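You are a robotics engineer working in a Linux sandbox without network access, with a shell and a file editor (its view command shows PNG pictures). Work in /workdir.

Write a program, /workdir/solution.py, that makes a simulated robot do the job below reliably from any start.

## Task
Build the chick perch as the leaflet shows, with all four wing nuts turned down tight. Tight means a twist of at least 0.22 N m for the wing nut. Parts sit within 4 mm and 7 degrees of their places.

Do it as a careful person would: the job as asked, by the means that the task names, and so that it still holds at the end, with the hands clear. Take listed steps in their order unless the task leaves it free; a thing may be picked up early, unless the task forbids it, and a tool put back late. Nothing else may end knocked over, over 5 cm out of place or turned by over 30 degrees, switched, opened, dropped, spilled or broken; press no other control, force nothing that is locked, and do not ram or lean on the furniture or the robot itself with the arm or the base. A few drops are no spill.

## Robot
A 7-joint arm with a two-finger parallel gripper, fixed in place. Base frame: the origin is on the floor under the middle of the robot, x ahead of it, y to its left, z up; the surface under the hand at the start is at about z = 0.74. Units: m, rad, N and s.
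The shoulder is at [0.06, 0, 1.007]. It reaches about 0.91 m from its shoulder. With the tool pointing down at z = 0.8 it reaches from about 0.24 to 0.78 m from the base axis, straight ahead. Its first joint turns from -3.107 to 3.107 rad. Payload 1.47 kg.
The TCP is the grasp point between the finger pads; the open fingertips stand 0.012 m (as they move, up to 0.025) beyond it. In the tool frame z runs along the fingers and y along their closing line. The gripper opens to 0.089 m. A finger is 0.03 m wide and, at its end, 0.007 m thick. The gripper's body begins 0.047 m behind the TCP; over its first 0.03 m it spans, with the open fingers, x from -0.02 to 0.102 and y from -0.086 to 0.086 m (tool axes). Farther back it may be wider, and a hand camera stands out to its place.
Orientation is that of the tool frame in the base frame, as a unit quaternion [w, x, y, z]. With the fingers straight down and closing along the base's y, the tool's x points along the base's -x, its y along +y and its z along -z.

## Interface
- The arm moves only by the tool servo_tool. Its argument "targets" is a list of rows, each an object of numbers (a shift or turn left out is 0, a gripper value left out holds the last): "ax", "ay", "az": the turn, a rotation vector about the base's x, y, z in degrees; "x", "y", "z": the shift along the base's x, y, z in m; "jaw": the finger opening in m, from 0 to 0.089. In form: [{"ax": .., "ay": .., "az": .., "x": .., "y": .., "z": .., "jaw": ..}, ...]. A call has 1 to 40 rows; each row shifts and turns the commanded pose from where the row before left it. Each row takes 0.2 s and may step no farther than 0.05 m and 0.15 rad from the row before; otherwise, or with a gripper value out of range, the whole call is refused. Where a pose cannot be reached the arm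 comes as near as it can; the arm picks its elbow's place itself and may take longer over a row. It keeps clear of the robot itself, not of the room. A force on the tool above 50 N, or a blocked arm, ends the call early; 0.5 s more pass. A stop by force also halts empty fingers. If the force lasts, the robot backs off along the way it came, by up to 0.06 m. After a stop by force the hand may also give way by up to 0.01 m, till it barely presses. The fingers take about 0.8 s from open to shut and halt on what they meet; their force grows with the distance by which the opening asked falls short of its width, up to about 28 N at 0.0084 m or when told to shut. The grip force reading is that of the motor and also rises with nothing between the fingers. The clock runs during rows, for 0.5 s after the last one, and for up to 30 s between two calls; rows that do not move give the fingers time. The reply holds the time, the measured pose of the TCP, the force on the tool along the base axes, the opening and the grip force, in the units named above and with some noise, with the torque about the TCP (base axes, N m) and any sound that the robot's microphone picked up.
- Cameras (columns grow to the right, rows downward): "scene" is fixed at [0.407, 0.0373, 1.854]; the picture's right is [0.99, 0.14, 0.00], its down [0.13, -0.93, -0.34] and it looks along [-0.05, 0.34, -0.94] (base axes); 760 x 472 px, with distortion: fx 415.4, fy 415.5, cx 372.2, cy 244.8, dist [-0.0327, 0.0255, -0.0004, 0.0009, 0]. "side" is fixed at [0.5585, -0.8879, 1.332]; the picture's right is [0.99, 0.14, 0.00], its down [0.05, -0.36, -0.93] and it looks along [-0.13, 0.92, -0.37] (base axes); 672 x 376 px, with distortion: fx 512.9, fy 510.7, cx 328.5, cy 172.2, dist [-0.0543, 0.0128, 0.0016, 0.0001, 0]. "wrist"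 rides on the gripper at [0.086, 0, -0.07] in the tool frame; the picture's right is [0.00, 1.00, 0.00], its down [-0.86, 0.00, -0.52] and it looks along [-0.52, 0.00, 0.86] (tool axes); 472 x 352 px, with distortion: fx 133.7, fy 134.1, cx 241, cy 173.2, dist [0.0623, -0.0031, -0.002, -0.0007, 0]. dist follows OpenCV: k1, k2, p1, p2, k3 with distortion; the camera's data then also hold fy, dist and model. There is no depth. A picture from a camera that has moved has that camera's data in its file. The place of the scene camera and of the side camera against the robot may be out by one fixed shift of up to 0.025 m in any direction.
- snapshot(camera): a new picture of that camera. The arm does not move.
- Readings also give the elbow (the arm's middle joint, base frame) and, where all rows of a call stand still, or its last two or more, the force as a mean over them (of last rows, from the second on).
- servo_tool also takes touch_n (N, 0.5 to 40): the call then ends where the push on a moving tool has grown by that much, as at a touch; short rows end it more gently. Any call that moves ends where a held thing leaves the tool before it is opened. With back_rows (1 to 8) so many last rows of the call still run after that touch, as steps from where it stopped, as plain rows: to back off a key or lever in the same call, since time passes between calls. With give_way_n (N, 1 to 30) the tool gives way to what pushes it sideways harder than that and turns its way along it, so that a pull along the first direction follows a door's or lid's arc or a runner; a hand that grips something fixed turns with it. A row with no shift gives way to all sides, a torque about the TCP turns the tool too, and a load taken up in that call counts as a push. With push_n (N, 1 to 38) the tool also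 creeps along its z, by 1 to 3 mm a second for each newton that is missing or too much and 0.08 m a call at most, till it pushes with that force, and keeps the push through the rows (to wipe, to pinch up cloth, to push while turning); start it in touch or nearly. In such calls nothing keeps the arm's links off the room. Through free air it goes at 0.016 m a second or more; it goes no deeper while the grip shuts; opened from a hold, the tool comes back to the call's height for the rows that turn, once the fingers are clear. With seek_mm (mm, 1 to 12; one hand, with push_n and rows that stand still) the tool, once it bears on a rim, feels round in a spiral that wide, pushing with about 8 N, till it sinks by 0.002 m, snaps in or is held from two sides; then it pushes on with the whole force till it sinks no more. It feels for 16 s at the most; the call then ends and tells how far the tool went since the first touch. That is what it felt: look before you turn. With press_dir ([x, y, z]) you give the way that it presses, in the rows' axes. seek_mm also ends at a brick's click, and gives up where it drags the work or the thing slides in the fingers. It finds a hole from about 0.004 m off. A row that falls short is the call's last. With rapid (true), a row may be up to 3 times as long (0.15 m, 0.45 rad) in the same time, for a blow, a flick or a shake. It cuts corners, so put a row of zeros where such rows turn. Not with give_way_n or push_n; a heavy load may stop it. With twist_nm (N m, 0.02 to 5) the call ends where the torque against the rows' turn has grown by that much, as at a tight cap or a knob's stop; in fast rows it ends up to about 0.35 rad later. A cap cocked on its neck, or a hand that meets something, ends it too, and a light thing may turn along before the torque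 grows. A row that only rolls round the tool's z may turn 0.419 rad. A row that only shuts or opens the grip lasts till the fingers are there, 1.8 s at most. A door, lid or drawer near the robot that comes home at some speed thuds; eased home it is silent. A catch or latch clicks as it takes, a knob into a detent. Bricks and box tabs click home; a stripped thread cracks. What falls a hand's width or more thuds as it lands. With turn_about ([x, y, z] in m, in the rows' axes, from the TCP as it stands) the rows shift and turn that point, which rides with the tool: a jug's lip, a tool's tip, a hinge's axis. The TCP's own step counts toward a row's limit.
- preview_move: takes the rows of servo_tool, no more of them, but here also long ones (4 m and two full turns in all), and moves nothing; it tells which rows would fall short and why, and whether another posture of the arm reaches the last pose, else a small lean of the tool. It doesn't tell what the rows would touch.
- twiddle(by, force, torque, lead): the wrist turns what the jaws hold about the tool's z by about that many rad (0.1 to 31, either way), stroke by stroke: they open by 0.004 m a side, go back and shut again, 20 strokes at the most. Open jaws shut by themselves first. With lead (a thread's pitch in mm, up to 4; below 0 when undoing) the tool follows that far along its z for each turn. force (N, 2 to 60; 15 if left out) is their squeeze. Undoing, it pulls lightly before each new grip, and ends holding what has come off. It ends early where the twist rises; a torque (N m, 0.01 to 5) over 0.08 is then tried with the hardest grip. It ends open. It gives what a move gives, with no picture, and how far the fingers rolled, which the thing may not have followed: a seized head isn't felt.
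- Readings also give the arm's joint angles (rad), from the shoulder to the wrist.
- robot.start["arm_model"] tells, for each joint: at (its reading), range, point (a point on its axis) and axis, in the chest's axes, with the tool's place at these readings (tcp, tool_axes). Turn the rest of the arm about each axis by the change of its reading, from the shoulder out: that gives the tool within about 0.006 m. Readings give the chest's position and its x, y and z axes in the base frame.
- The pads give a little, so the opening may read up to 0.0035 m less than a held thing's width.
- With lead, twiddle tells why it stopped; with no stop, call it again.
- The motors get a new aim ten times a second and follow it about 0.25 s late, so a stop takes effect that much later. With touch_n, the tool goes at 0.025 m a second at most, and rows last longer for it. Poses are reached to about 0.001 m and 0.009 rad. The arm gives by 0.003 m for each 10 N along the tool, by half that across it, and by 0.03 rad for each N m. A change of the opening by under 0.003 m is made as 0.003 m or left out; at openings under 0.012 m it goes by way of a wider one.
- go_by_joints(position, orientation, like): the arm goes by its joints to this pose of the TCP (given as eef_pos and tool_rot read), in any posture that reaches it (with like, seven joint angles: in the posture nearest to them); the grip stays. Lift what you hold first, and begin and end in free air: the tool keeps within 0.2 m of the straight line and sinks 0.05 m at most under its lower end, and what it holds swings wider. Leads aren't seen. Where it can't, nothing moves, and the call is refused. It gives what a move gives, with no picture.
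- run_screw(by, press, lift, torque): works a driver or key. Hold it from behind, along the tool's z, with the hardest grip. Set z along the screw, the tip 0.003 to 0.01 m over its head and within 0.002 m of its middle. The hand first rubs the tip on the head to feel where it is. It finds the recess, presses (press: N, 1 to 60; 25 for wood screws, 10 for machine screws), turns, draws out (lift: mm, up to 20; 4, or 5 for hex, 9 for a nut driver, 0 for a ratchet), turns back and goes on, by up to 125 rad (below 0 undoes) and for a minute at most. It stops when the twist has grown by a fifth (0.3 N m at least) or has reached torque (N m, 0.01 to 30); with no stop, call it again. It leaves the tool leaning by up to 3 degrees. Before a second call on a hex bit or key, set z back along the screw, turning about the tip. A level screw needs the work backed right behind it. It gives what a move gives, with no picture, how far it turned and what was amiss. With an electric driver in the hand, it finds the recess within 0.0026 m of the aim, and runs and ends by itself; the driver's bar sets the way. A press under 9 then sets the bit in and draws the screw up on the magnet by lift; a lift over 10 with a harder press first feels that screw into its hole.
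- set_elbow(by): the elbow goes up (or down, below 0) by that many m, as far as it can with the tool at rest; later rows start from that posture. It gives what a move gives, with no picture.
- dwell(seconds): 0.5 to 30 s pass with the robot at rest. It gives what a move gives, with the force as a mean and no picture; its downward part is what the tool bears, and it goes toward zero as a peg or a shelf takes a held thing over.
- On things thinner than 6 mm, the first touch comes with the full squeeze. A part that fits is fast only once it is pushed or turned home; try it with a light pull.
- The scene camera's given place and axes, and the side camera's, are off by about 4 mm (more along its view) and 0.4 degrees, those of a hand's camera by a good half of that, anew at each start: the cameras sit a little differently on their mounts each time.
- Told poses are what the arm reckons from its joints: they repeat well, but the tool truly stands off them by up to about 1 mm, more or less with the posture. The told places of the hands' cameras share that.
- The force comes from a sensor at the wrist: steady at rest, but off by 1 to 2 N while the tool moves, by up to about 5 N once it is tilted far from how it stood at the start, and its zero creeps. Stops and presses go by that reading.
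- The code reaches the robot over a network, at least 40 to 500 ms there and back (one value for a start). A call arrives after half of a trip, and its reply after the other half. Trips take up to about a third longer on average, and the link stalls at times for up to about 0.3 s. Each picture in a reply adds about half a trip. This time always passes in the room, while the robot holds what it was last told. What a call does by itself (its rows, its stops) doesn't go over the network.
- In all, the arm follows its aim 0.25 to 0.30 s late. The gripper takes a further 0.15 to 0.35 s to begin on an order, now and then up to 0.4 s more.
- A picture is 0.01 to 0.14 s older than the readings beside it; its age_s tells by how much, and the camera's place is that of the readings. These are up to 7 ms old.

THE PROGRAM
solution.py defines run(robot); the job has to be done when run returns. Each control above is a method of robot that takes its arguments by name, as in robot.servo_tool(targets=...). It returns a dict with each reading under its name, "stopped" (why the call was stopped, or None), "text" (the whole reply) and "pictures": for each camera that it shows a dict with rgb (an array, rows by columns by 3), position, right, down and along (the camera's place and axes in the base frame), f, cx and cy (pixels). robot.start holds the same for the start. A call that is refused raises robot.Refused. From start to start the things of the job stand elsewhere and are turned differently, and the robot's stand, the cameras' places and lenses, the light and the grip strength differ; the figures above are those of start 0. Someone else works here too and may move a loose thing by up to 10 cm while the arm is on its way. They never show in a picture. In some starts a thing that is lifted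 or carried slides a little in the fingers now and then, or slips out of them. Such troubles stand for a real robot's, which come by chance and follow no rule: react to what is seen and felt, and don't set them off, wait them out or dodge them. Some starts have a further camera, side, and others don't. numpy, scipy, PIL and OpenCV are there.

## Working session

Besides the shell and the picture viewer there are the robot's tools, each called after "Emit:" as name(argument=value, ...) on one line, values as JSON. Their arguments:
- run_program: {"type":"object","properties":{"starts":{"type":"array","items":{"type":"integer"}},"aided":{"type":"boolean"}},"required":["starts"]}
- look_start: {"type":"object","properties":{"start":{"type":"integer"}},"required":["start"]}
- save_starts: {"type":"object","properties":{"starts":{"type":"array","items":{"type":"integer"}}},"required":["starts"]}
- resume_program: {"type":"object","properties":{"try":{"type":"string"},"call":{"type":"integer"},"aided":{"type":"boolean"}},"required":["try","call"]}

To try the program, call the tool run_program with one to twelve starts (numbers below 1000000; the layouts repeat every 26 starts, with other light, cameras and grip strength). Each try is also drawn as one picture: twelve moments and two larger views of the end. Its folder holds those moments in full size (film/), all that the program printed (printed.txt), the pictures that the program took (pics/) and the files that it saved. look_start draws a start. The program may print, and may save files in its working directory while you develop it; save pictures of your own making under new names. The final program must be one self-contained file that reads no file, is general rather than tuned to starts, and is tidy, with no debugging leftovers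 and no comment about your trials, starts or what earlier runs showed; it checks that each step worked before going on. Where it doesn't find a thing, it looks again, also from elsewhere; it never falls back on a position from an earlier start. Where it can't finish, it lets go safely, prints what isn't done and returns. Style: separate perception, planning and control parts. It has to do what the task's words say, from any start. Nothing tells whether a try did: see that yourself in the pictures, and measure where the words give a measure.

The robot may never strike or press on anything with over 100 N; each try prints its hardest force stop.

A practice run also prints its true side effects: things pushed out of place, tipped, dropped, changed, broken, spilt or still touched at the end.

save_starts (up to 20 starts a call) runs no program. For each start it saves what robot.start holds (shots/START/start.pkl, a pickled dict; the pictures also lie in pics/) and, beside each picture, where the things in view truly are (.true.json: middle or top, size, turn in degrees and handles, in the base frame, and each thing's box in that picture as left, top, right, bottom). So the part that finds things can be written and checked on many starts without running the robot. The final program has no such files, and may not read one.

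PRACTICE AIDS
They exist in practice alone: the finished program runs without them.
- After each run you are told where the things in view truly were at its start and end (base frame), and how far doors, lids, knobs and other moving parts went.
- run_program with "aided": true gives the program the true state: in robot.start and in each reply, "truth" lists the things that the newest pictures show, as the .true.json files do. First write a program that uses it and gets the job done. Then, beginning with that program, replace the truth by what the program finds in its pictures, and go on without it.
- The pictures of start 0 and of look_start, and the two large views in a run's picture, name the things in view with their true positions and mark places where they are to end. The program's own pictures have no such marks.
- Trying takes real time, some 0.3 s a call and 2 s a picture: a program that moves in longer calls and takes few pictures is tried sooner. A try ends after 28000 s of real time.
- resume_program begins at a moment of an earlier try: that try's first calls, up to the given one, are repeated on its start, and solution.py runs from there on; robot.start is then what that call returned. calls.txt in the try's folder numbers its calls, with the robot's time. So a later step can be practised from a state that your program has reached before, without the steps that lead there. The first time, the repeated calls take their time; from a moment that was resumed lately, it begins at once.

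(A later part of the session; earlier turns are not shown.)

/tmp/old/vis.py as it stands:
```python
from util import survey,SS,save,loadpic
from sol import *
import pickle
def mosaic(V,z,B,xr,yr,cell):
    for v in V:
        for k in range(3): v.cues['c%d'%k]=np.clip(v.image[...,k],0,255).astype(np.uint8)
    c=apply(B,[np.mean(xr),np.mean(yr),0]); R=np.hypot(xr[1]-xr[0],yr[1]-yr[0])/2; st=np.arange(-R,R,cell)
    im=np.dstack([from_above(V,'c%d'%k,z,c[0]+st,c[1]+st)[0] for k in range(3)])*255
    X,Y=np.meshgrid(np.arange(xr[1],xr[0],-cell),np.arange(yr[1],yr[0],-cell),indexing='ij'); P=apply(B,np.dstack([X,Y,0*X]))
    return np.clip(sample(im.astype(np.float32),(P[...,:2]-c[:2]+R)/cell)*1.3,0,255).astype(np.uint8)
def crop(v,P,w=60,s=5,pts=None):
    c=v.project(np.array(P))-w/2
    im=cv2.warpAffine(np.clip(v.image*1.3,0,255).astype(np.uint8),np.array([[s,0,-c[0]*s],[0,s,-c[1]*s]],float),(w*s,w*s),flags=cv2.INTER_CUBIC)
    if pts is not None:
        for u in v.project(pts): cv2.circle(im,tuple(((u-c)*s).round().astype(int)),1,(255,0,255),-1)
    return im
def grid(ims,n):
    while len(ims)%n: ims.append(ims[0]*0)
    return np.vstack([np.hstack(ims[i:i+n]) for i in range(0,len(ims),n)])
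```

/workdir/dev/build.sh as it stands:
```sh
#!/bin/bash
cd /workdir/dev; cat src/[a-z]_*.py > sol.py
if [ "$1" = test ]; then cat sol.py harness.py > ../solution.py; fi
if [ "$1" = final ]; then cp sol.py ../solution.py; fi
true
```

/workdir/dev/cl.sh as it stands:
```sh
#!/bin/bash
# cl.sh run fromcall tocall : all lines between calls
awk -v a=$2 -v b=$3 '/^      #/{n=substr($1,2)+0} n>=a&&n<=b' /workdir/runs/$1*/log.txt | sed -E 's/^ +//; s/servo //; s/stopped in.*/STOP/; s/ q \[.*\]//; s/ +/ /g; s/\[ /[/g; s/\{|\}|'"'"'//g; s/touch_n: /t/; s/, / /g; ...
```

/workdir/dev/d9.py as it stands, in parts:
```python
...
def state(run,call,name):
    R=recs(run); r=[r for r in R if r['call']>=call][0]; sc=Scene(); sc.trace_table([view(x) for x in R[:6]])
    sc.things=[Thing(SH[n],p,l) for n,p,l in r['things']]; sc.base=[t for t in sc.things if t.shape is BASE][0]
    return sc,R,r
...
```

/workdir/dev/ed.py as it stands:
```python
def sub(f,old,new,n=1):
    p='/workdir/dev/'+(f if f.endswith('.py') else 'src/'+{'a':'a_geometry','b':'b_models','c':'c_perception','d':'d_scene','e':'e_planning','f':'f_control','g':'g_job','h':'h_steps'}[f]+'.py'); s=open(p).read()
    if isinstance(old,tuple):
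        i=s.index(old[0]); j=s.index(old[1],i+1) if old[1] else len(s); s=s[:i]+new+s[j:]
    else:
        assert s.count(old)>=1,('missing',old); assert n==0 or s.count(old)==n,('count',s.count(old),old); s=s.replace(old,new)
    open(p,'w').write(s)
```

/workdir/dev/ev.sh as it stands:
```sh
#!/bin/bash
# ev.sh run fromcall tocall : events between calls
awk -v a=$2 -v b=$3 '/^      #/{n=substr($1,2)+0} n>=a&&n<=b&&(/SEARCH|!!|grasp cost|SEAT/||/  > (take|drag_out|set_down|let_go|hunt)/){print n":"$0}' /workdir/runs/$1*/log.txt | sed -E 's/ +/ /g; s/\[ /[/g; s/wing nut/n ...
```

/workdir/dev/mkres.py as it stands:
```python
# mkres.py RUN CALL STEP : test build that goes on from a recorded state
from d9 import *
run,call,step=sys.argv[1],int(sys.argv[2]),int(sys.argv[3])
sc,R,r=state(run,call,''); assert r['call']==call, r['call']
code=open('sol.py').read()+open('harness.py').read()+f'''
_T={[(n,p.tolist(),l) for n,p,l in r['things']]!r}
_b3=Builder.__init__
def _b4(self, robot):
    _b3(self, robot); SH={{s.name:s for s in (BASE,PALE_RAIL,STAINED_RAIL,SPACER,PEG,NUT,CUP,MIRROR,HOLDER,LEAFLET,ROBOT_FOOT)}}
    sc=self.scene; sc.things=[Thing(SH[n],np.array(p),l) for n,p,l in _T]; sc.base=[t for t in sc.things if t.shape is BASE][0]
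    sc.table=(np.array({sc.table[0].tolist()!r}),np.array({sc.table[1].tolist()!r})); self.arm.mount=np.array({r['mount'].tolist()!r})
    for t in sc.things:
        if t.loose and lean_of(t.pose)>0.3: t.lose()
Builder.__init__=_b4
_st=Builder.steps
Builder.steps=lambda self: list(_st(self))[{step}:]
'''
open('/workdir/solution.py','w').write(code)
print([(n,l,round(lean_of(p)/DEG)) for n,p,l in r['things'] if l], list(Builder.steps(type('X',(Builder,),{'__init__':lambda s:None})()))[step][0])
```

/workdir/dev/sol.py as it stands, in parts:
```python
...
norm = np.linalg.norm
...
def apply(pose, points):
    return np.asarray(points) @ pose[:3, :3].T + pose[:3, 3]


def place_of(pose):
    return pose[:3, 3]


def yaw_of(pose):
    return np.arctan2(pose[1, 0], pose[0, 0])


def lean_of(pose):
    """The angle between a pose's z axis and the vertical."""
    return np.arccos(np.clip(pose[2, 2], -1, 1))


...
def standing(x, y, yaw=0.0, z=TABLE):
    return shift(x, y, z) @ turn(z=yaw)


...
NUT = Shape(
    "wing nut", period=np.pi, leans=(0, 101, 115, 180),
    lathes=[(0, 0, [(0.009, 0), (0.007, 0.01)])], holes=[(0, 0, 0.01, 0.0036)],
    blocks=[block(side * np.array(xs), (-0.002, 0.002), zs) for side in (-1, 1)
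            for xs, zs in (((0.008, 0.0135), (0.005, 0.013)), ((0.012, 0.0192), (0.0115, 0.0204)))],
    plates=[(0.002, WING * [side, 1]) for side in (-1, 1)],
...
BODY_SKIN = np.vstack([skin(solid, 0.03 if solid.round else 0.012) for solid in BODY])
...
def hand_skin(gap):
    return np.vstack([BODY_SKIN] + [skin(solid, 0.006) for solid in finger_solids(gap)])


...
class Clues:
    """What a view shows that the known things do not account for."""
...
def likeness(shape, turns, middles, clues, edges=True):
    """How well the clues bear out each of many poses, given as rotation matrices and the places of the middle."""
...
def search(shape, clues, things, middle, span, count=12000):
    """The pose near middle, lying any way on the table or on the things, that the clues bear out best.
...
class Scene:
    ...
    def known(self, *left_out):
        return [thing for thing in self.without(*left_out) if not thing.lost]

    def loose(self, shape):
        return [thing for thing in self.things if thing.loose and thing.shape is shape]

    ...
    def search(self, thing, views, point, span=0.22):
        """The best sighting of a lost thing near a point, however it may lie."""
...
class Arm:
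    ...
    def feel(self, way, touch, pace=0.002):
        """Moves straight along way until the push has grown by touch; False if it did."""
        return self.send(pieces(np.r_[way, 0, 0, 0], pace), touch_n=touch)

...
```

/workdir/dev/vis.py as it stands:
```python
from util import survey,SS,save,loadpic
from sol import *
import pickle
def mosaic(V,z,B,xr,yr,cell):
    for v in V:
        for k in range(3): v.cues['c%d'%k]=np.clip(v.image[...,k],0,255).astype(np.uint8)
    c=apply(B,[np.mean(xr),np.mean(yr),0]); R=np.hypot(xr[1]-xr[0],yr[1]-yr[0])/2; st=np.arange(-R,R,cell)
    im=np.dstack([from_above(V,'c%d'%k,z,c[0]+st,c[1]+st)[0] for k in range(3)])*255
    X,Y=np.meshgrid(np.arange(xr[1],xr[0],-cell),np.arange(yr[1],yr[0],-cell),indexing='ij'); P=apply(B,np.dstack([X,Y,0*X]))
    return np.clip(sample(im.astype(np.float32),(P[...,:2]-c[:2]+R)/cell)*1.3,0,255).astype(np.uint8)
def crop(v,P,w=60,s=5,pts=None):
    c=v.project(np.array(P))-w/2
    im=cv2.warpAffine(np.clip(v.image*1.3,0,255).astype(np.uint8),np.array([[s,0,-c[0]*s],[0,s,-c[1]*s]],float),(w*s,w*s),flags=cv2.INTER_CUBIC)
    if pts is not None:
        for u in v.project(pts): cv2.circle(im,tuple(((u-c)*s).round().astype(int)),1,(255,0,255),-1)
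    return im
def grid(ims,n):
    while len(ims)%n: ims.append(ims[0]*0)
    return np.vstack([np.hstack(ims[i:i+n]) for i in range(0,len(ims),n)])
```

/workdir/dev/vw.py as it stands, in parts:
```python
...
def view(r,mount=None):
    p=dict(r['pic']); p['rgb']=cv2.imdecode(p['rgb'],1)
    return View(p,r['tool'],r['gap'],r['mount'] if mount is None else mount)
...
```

```bash
cd /workdir/dev; sed -n 5,30p vw.py; cat > d15.py <<'E'
from d9 import *
for call in (385,435):
    sc,R,r=state('030_start168',call,'wing nut'); i=[k for k,x in enumerate(R) if x is r][0]
    V=[view(x) for x in R[i-4:i+1]]
    th=min(sc.loose(NUT),key=lambda t:norm(t.place-[0.6,0.07,0.75])); print(call,[ (t.place*1e3).round() for t in sc.loose(NUT)],[place_of(v.camera).round(2) for v in V])
    s=sc.search(th,V,np.array([0.6,0.07,0.75])); print(s.score,apply(s.pose,NUT.middle),lean_of(s.pose))
    clues=[Clues(v,sc.known(th),sc.within_table) for v in V]
    P=standing(0.6007,0.0629,yaw_of(s.pose))
    print([round(float(likeness(NUT,P[None,:3,:3],apply(P,NUT.middle)[None],[c])[0]),2) for c in clues])
E
OMP_NUM_THREADS=1 python3 d15.py
```

```text
    f=open(glob.glob(f'/workdir/runs/{run}*/views.pkl')[0],'rb'); out=[]
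    while True:
        try: out.append(pickle.load(f))
        except EOFError: return out
def view(r,mount=None):
    p=dict(r['pic']); p['rgb']=cv2.imdecode(p['rgb'],1)
    return View(p,r['tool'],r['gap'],r['mount'] if mount is None else mount)
def edges(shape,pose,v,others=()):
    m=match_edges(shape,pose,v,list(others),2); return None if m is None else m[0]
def full(r,s=2,mark=True):
    v=view(r); im=cv2.resize(np.clip(v.image[:275]*1.25,0,255).astype(np.uint8),None,fx=s,fy=s,interpolation=cv2.INTER_CUBIC)
    if mark:
        th=[(SH[n],p) for n,p,l in r['things'] if n not in('robot','leaflet')]
        for sh,p in th:
            e=edges(sh,p,v,[t for t in th if t[1] is not p])
            if e is not None:
                for u in v.project(e): cv2.circle(im,tuple(((u+.5)*s-.5).round().astype(int)),0,(255,0,255),-1)
    return im
if __name__=='__main__':
    R=recs(sys.argv[1]); n=list(map(int,sys.argv[2:]))
    save('a',grid([full(R[i],2 if len(n)<=2 else 1.5 if len(n)<=6 else 1) for i in n],1 if len(n)==1 else 2 if len(n)<=6 else 3))
385 [array([811., 338., 740.]), array([685., 498., 740.]), array([599.,  83., 759.]), array([575., 301., 740.])] [array([0.6 , 0.08, 0.93]), array([0.7 , 0.1 , 0.93]), array([0.58, 0.19, 0.93]), array([0.49, 0.07, 0.93]), array([ 0.61, -0.02,  0.93])]
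0.6899927609949215 [0.60074215 0.06283828 0.75020263] 0.0
[0.42, 0.15, 0.18, 0.0, 0.2]
435 [array([811., 338., 740.]), array([685., 498., 740.]), array([599.,  83., 759.]), array([575., 301., 740.])] [array([0.59, 0.07, 0.93]), array([0.7 , 0.08, 0.93]), array([0.58, 0.17, 0.93]), array([0.49, 0.05, 0.93]), array([ 0.61, -0.04,  0.93])]
0.6608362969282727 [0.60072792 0.06297092 0.75032926] 1.4901161193847656e-08
[0.53, 0.35, 0.16, 0.0, 0.18]
```

```bash
cd /workdir/dev; OMP_NUM_THREADS=1 python3 mkres.py 030_start168 623 15; sed -n '621,624p' /workdir/runs/030_start168/calls.txt | cut -c1-100
```

```text
621 1563.1 s servo_tool
622 1563.6 s snapshot
623 1575.4 s servo_tool
624 1575.8 s snapshotTraceback (most recent call last):
  File "/workdir/dev/mkres.py", line 4, in <module>
    sc,R,r=state(run,call,''); assert r['call']==call, r['call']
                                      ^^^^^^^^^^^^^^^
AssertionError: 624
```

```bash
cd /workdir/dev; OMP_NUM_THREADS=1 python3 mkres.py 030_start168 624 15
```

```text
[('mirror', True, 0), ('cup', True, 0), ('wing nut', True, 101)] turn the rear left wing nut down tight
```

Emit:
resume_program(try="030_start168", call=624, aided=true)

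```text
start 168: the program ran to its end; ended at 2555 s after 291 calls; force stops 0; side effects: none; picture: runs/031_start168/film.png
truly, at the start (base frame, m): pale rail middle [0.183, 0.601, 0.749], turned 44.0 degrees; stained rail middle [0.139, 0.645, 0.749], turned 47.0 degrees; stained rail middle [0.064, 0.713, 0.749], turned -137.0 degrees; round spacer middle [0.523, 0.259, 0.762], turned -145.0 degrees; round spacer middle [0.482, 0.16, 0.762], turned -117.0 degrees; round spacer middle [0.433, 0.204, 0.762], turned 66.0 degrees; round spacer middle [0.596, 0.149, 0.762], turned 120.0 degrees; round spacer middle [0.813, 0.19, 0.762], turned 14.0 degrees; round spacer middle [0.331, 0.226, 0.762], turned 104.0 degrees; wooden peg middle [0.611, 0.235, 0.767], turned -48.0 degrees; wooden peg middle [0.55, 0.489, 0.767], turned -104.0 degrees; treat cup middle [0.682, 0.258, 0.784], turned -45.0 degrees; small mirror middle [0.735, 0.205, 0.806], turned 45.0 degrees; wing nut middle [0.576, 0.302, 0.75], turned 97.0 degrees; wing nut middle [0.603, 0.026, 0.75], turned -62.0 degrees; wing nut middle [0.686, 0.499, 0.75], turned -117.0 degrees
truly, at the end (base frame, m): pale rail middle [0.303, 0.376, 0.779], turned 135.0 degrees; stained rail middle [0.363, 0.436, 0.832], turned 135.0 degrees; stained rail middle [0.424, 0.496, 0.877], turned 135.0 degrees; round spacer middle [0.336, 0.583, 0.8], turned -110.0 degrees; round spacer middle [0.276, 0.525, 0.8], turned -58.0 degrees; round spacer middle [0.512, 0.407, 0.845], turned 111.0 degrees; round spacer middle [0.513, 0.407, 0.8], turned 147.0 degrees; round spacer middle [0.336, 0.585, 0.845], turned -2.0 degrees; round spacer middle [0.452, 0.347, 0.8], turned 74.0 degrees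; wooden peg middle [0.215, 0.464, 0.779], turned 0.0 degrees; wooden peg middle [0.391, 0.287, 0.779], turned -111.0 degrees; treat cup middle [0.363, 0.436, 0.846], turned 45.0 degrees; small mirror middle [0.424, 0.496, 0.913], turned -45.0 degrees; wing nut middle [0.336, 0.584, 0.897], turned 2.0 degrees; wing nut middle [0.451, 0.347, 0.852], turned 137.0 degrees; wing nut middle [0.512, 0.406, 0.897], turned -9.0 degrees
#101 wing nut cannot be taken squarely
#135 fingers did not close well on wing nut
#149 fingers did not close well on wing nut
#194 wing nut slipped out of fingers
The chick perch is built.
cpu 261 s, views 73, calls 291
```

```bash
cd /workdir/dev; ./ev.sh 031_start168 0 260
```

```text
: > hunt nut t=0
9: SEARCH nut 0.63 at [510.3 557.3 746.8] lean 100 err[-0.7 -0.7 -0.2] yaw-1.0 tilt101
11: > drag_out nut t=1611
19: > hunt nut t=1664
29: SEARCH nut 0.63 at [520.6 551.9 747.1] lean 101 err[-1.4 -1.1 0.1] yaw1.3 tilt101
31: > drag_out nut t=1701
39: > hunt nut t=1754
49: SEARCH nut 0.60 at [524.4 551.6 747.2] lean 101 err[-0.6 -1.4 0.2] yaw1.4 tilt101
51: > drag_out nut t=1788
59: > hunt nut t=1844
70: SEARCH nut 0.62 at [524.5 551.6 747.1] lean 100 err[-0.5 -1.4 0.1] yaw1.7 tilt101
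72: > drag_out nut t=1883
80: > hunt nut t=1934
90: SEARCH nut 0.61 at [522.7 547.3 746.7] lean 114 err[-0.3 -0.7 0.7] yaw-1.9 tilt115
92: > drag_out nut t=1986
101:!! SETBACK the nut cannot be taken squarely
105: > hunt nut t=2052
114: SEARCH nut 0.64 at [550. 518. 747.] lean 101 err[-1. -1. -0.] yaw-0.5 tilt101
124: SEARCH nut 0.63 at [550.3 518.1 747.2] lean 101 err[-0.7 -0.9 0.2] yaw1.3 tilt101
126: grasp cost 2.1 open 47 lean 1
126: > take nut t=2114
135:!! SETBACK the fingers did not close well on the nut
140: grasp cost 2.3 open 47 lean 1
140: > take nut t=2156
149:!! SETBACK the fingers did not close well on the nut
154: grasp cost 3.1 open 54 lean 12
154: > take nut t=2195
162: > set_down t=2215
165: > let_go t=2226
169: grasp cost 4.0 open 54 lean 49
169: > take nut t=2235
178: > set_down t=2255
181: > let_go t=2266
185: grasp cost 0.2 open 32 lean 0
185: > take nut t=2275
194:!! SETBACK the nut slipped out of the fingers
198: > hunt nut t=2308
207: SEARCH nut 0.63 at [522.2 153.4 750.1] lean 0 err[-1.8 -0.6 0.1] yaw-0.3 tilt0
209: grasp cost 0.2 open 32 lean 0
209: > take nut t=2335
229: SEAT nut 0.80 at [334.9 583. 902.4] lean 0 off [-0.6 -0.1 -0.4] 1 err[-0.1 -1. 1.4] yaw-0.4 tilt0
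243: SEAT nut 0.75 at [334.7 583.6 897.1] lean 0 off [-0.8 0.4 0.2] 1 err[-1.3 -0.4 0.1] yaw-0.6 tilt0
243: grasp cost 0.0 open 61 lean 0
246: grasp cost 0.0 open 61 lean 0
246: > take cup t=2455
```

```bash
cd /workdir/dev; ./cl.sh 031_start168 12 19 | grep '^#'; ./cl.sh 031_start168 32 39 | grep '^#';  ./cl.sh 031_start168 52 59 | grep '^#'; ./cl.sh 031_start168 93 100 | grep '^#'; ./cl.sh 031_start168 127 136 | cut -c1-130
```

```text
#13 1 [0 0 0 0] [0.0] -> [553.9 498.4 884.7] F [-1.2 0.64 -0.3] T [-0.11 -0.22 -0.03] g 0.0 
#14 25 [-65.7 56.9 -53.4 -107.9] -> [488.5 555.2 831.7] F [-0.88 0.45 -0.16] T [-0.09 -0.21 -0.07] g 0.0 
#15 16 [-10.3 17.8 -56.4 0 ] t4 -> [479.1 573.3 775.7] F [-1.2 0.4 0.1] T [-0.08 -0.21 -0.07] g 0.0 
#16 6 [0 0 -8. 0] t2 -> [479.2 572.9 768.1] F [-1.2 0.0 0.1] T [-0.02 -0.22 -0.08] g 0.0 
#17 9 [30.3 -17.5 0 0 ] t4 -> [504.4 558.9 767.4] F [-1.3 0.3 0.1] T [-0.06 -0.23 -0.08] g 0.0 STOP
#18 2 [0 0 8. 0] t8 -> [503.9 558.8 775.9] F [-1.2 0.5 0.1] T [-0.1 -0.2 -0.07] g 0.0 
#19 13 [10.8 -17.8 56.4 0 ] t8 -> [513.8 540.5 832.2] F [-1.3 0.3 0.0] T [-0.07 -0.23 -0.08] g 0.0 
#33 1 [0 0 0 0] [0.0] -> [561.4 491.3 885.5] F [-1.2 0.28 -0.24] T [-0.05 -0.21 -0.03] g 0.0 
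#34 22 [-44.9 35.7 -64.9 -75.5] -> [516.4 526.7 820.8] F [-0.69 0.38 -0.13] T [-0.08 -0.15 -0.06] g 0.0 
#35 16 [-26.4 29.7 -45. 0 ] t4 -> [489.3 557.2 775.2] F [-0.9 0.2 0.2] T [-0.06 -0.17 -0.08] g 0.0 
#36 6 [0 0 -8. 0] t2 -> [489.3 557.3 767.8] F [-1.2 0.2 0.0] T [-0.05 -0.19 -0.09] g 0.0 
#37 9 [33.8 -9.1 0 0 ] t4 -> [511.3 551.3 768.7] F [-1.0 0.5 -0.2] T [-0.07 -0.16 -0.06] g 0.0 STOP
#38 2 [0 0 8. 0] t8 -> [511. 551. 776.] F [-1.0 0.4 -0.1] T [-0.07 -0.18 -0.08] g 0.0 
#39 13 [26.7 -29.7 45. 0 ] t8 -> [538.7 521.8 821.4] F [-1.0 0.8 0.2] T [-0.12 -0.19 -0.05] g 0.0 
#53 1 [0 0 0 0] [0.0] -> [564.5 491.1 885.5] F [-1.61 0.54 -0.26] T [-0.08 -0.26 -0.02] g 0.0 
#54 39 [-136.6 106.8 -60.1 -165.5] -> [428.1 597.3 825.4] F [-0.9 0.7 -0.24] T [-0.14 -0.21 -0.04] g 0.0 
#55 15 [-27.3 27.3 -46. 0 ] t4 -> [401.5 625.2 779. ] F [-1.3 0.3 0.0] T [-0.06 -0.21 -0.08] g 0.0 
#56 6 [0 0 -8. 0] t2 -> [401.1 625. 771.3] F [-1.2 0.6 -0.1] T [-0.09 -0.19 -0.06] g 0.0 
#57 9 [30.3 -17.5 0 0 ] t4 -> [431.4 607.9 771.2] F [-1.3 0.3 0.1] T [-0.07 -0.21 -0.08] g 0.0 
#58 2 [0 0 8. 0] t8 -> [431.5 608. 778.9] F [-1.0 0.6 0.0] T [-0.1 -0.17 -0.05] g 0.0 
#59 13 [27.2 -27.4 46. 0 ] t8 -> [459. 580.4 824.9] F [-1.5 0.3 -0.1] T [-0.05 -0.21 -0.11] g 0.0 
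#94 1 [0 0 0 0] [0.0] -> [564.8 488.6 886.5] F [-1.45 0.16 0.34] T [-0.05 -0.23 -0.03] g 0.0 
#95 14 [-39.4 41.9 -63.5 14.9] -> [524.7 529.9 823.3] F [-1.59 0.53 -0.38] T [-0.05 -0.2 -0.14] g 0.0 
#96 set_e 0 [0 0 0 0] by: 0.1 -> [525.7 529.4 822.9] F [-1.8 -0.4 0.1] T [-0.01 -0.26 -0.18] g 0.0 
#97 15 [-25.1 32.9 -43.2 0 ] t4 -> [499.8 563.4 779.3] F [-1.5 0.2 0.1] T [-0.06 -0.2 -0.14] g 0.0 
#98 6 [0 0 -7.9 0 ] t2 -> [500.1 563.1 771.6] F [-1.6 0.5 -0.1] T [-0.08 -0.2 -0.13] g 0.0 
#99 25 [70.7 -70.7 0 0 ] t4 -> [532.6 530.7 772.3] F [-1.4 0.4 -0.4] T [-0.05 -0.17 -0.11] g 0.0 STOP
#100 2 [0 0 8. 0] t8 -> [532.2 530.9 779.4] F [-1.7 0.5 -0.2] T [-0.09 -0.21 -0.13] g 0.0 
#128 1 [0 0 0 0] [0.047] -> [591.4 458.6 885.8] F [-1.8 0.29 0.02] T [-0.06 -0.28 -0.04] g 0.0471 
#129 30 [-41. 64.3 -80.7 -138.4] -> [550.1 522.6 805.3] F [-1.36 0.31 -0.32] T [-0.01 -0.22 -0.03] g 0.0471 
view 41 #130
fit wing nut 2 score 0.63 moved [-0.1 -0.1 0.1] [-0.3 0.3 0.5] err[-0.9 -0.5 0.3] yaw-0.1 tilt101
fit wing nut 1 score 0.51 moved [0 0.1 0.1] [0 0 0] err[-0.9 -0.6 0.3] yaw-0.1 tilt101
#131 2 [0 0 0 0.5] -> [550.3 522.7 805.3] F [-1.6 -0.1 -0.4] T [0.01 -0.24 -0.02] g 0.0471 
#132 12 [0 0.6 -34.9 0 ] t4 -> [550.2 522.6 769.7] F [-1.6 0.2 0.1] T [-0.04 -0.24 -0.02] g 0.0471 
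#133 1 [0 0 0 0] [0.0] -> [550.7 524.1 773. ] F [-1.67 0.57 2.1] T [0.03 -0.24 -0.02] g 0.0108 
#134 1 [0 0 0 0] [0.047] -> [550.9 522.8 770 ] F [-1.65 -0.07 1.22] T [0.03 -0.18 -0.02] g 0.0467 
#135 7 [0 -0.6 34.9 0 ] t8 -> [550.6 522. 805.1] F [-1.8 -0.1 -0.2] T [0.0 -0.27 -0.03] g 0.0467 
!! SETBACK the fingers did not close well on the wing nut
> recover t=2136
#136 10 [0 0 40 0] t6 -> [550.5 522.1 845.4] F [-1.3 0.4 -0.2] T [-0.07 -0.19 -0.03] g 0.0467 
```

```bash
cd /workdir/dev; cat > /tmp/e1.py <<'E'
import sys; sys.path.insert(0,'/workdir/dev')
from ed import sub
sub('e',"            fingers = apply(tool, hand_skin(0.0))\n","            fingers = apply(tool, hand_skin(0.0)[len(BODY_SKIN):])\n")
sub('g',"arm.feel(way, 10 if pressing else 4, 0.004)","arm.feel(way, 10, 0.004)")
E
python3 /tmp/e1.py; ./build.sh; OMP_NUM_THREADS=1 python3 mkres.py 030_start168 624 15
```

```text
[('mirror', True, 0), ('cup', True, 0), ('wing nut', True, 101)] turn the rear left wing nut down tight
```

Emit:
resume_program(try="030_start168", call=624, aided=true)

```text
start 168: the program ran to its end; ended at 2123 s after 175 calls; force stops 0; side effects: none; picture: runs/032_start168/film.png
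truly, at the start (base frame, m): pale rail middle [0.183, 0.601, 0.749], turned 44.0 degrees; stained rail middle [0.139, 0.645, 0.749], turned 47.0 degrees; stained rail middle [0.064, 0.713, 0.749], turned -137.0 degrees; round spacer middle [0.523, 0.259, 0.762], turned -145.0 degrees; round spacer middle [0.482, 0.16, 0.762], turned -117.0 degrees; round spacer middle [0.433, 0.204, 0.762], turned 66.0 degrees; round spacer middle [0.596, 0.149, 0.762], turned 120.0 degrees; round spacer middle [0.813, 0.19, 0.762], turned 14.0 degrees; round spacer middle [0.331, 0.226, 0.762], turned 104.0 degrees; wooden peg middle [0.611, 0.235, 0.767], turned -48.0 degrees; wooden peg middle [0.55, 0.489, 0.767], turned -104.0 degrees; treat cup middle [0.682, 0.258, 0.784], turned -45.0 degrees; small mirror middle [0.735, 0.205, 0.806], turned 45.0 degrees; wing nut middle [0.576, 0.302, 0.75], turned 97.0 degrees; wing nut middle [0.603, 0.026, 0.75], turned -62.0 degrees; wing nut middle [0.686, 0.499, 0.75], turned -117.0 degrees
truly, at the end (base frame, m): pale rail middle [0.304, 0.376, 0.779], turned 135.0 degrees; stained rail middle [0.363, 0.436, 0.832], turned 135.0 degrees; stained rail middle [0.424, 0.496, 0.877], turned 135.0 degrees; round spacer middle [0.336, 0.583, 0.8], turned -110.0 degrees; round spacer middle [0.276, 0.524, 0.8], turned -58.0 degrees; round spacer middle [0.512, 0.407, 0.845], turned 111.0 degrees; round spacer middle [0.513, 0.407, 0.8], turned 147.0 degrees; round spacer middle [0.336, 0.584, 0.845], turned -1.0 degrees; round spacer middle [0.452, 0.347, 0.8], turned 74.0 degrees; wooden peg middle [0.215, 0.464, 0.779], turned 0.0 degrees; wooden peg middle [0.391, 0.287, 0.779], turned -110.0 degrees; treat cup middle [0.363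, 0.436, 0.846], turned 45.0 degrees; small mirror middle [0.424, 0.496, 0.913], turned -45.0 degrees; wing nut middle [0.336, 0.584, 0.897], turned -161.0 degrees; wing nut middle [0.452, 0.346, 0.852], turned 137.0 degrees; wing nut middle [0.512, 0.406, 0.897], turned -9.0 degrees
#62 fingers did not close well on wing nut
The chick perch is built.
cpu 109 s, views 41, calls 175
```

```bash
cd /workdir/dev; ./ev.sh 032_start168 0 200; grep -E "touch_n': 10" /workdir/runs/032_start168/log.txt | cut -c1-150
```

```text
: > hunt nut t=0
9: SEARCH nut 0.62 at [510.4 557.3 746.9] lean 101 err[-0.6 -0.7 -0.1] yaw-2.1 tilt101
11: > drag_out nut t=1611
19: > hunt nut t=1664
29: SEARCH nut 0.62 at [523.6 550.1 747.2] lean 101 err[-0.4 -0.9 0.2] yaw2.4 tilt101
31: > drag_out nut t=1701
39: > hunt nut t=1751
51: SEARCH nut 0.65 at [546.2 537.8 746.5] lean 114 err[-0.8 -1.2 0.5] yaw1.9 tilt115
53: grasp cost 3.8 open 41 lean 14
53: > take nut t=1790
62:!! SETBACK the fingers did not close well on the nut
67: grasp cost 4.0 open 54 lean 9
67: > take nut t=1832
76: > set_down t=1856
81: > let_go t=1870
85: grasp cost 4.1 open 54 lean 49
85: > take nut t=1882
93: > set_down t=1900
97: > let_go t=1913
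101: grasp cost 0.1 open 32 lean 0
101: > take nut t=1923
118: SEAT nut 0.72 at [335.4 582.9 902.7] lean 0 off [-0.3 -0.4 -0. ] 1 err[-0.6 -1.1 1.7] yaw0.1 tilt0
132: SEAT nut 0.67 at [334.8 582.8 897.6] lean 0 off [-1. -0.5 0.7] 1 err[-1.2 -1.2 0.6] yaw-0.7 tilt0
132: grasp cost 0.0 open 61 lean 0
135: grasp cost 0.0 open 61 lean 0
135: > take cup t=2034
149: > let_go t=2065
151: SEAT cup 0.63 at [362.6 435.1 846.1] lean 0 off [0.2 0.9 0.2] 1 err[-0.4 -0.9 0.1] yaw0.0 tilt0
151: grasp cost 0.0 open 28 lean 0
155: grasp cost 0.0 open 28 lean 0
155: > take mirror t=2078
171: > let_go t=2112
173: SEAT mirror 0.94 at [423.9 494.5 913.1] lean 0 off [-0.5 0.8 -0.8] 1 err[-0.1 -1.5 0.1] yaw-0.4 tilt0
      #17 servo 9 [ 30.3 -17.5   0.    0. ]  {'touch_n': 10} -> [509.8 557.2 769.3] F [-2.5, 1.0, 2.8] T [-0.09, -0.19, -0.06] g 0.0 q [50 61 -6 30  1
      #37 servo 9 [ 30.3 -17.5   0.    0. ]  {'touch_n': 10} -> [528.6 548.6 771.7] F [-1.7, 0.6, 0.2] T [-0.08, -0.24, -0.09] g 0.0 q [ 39  62   7  2
```

```bash
cd /workdir/dev; ./build.sh test
```

```text
(no output)
```

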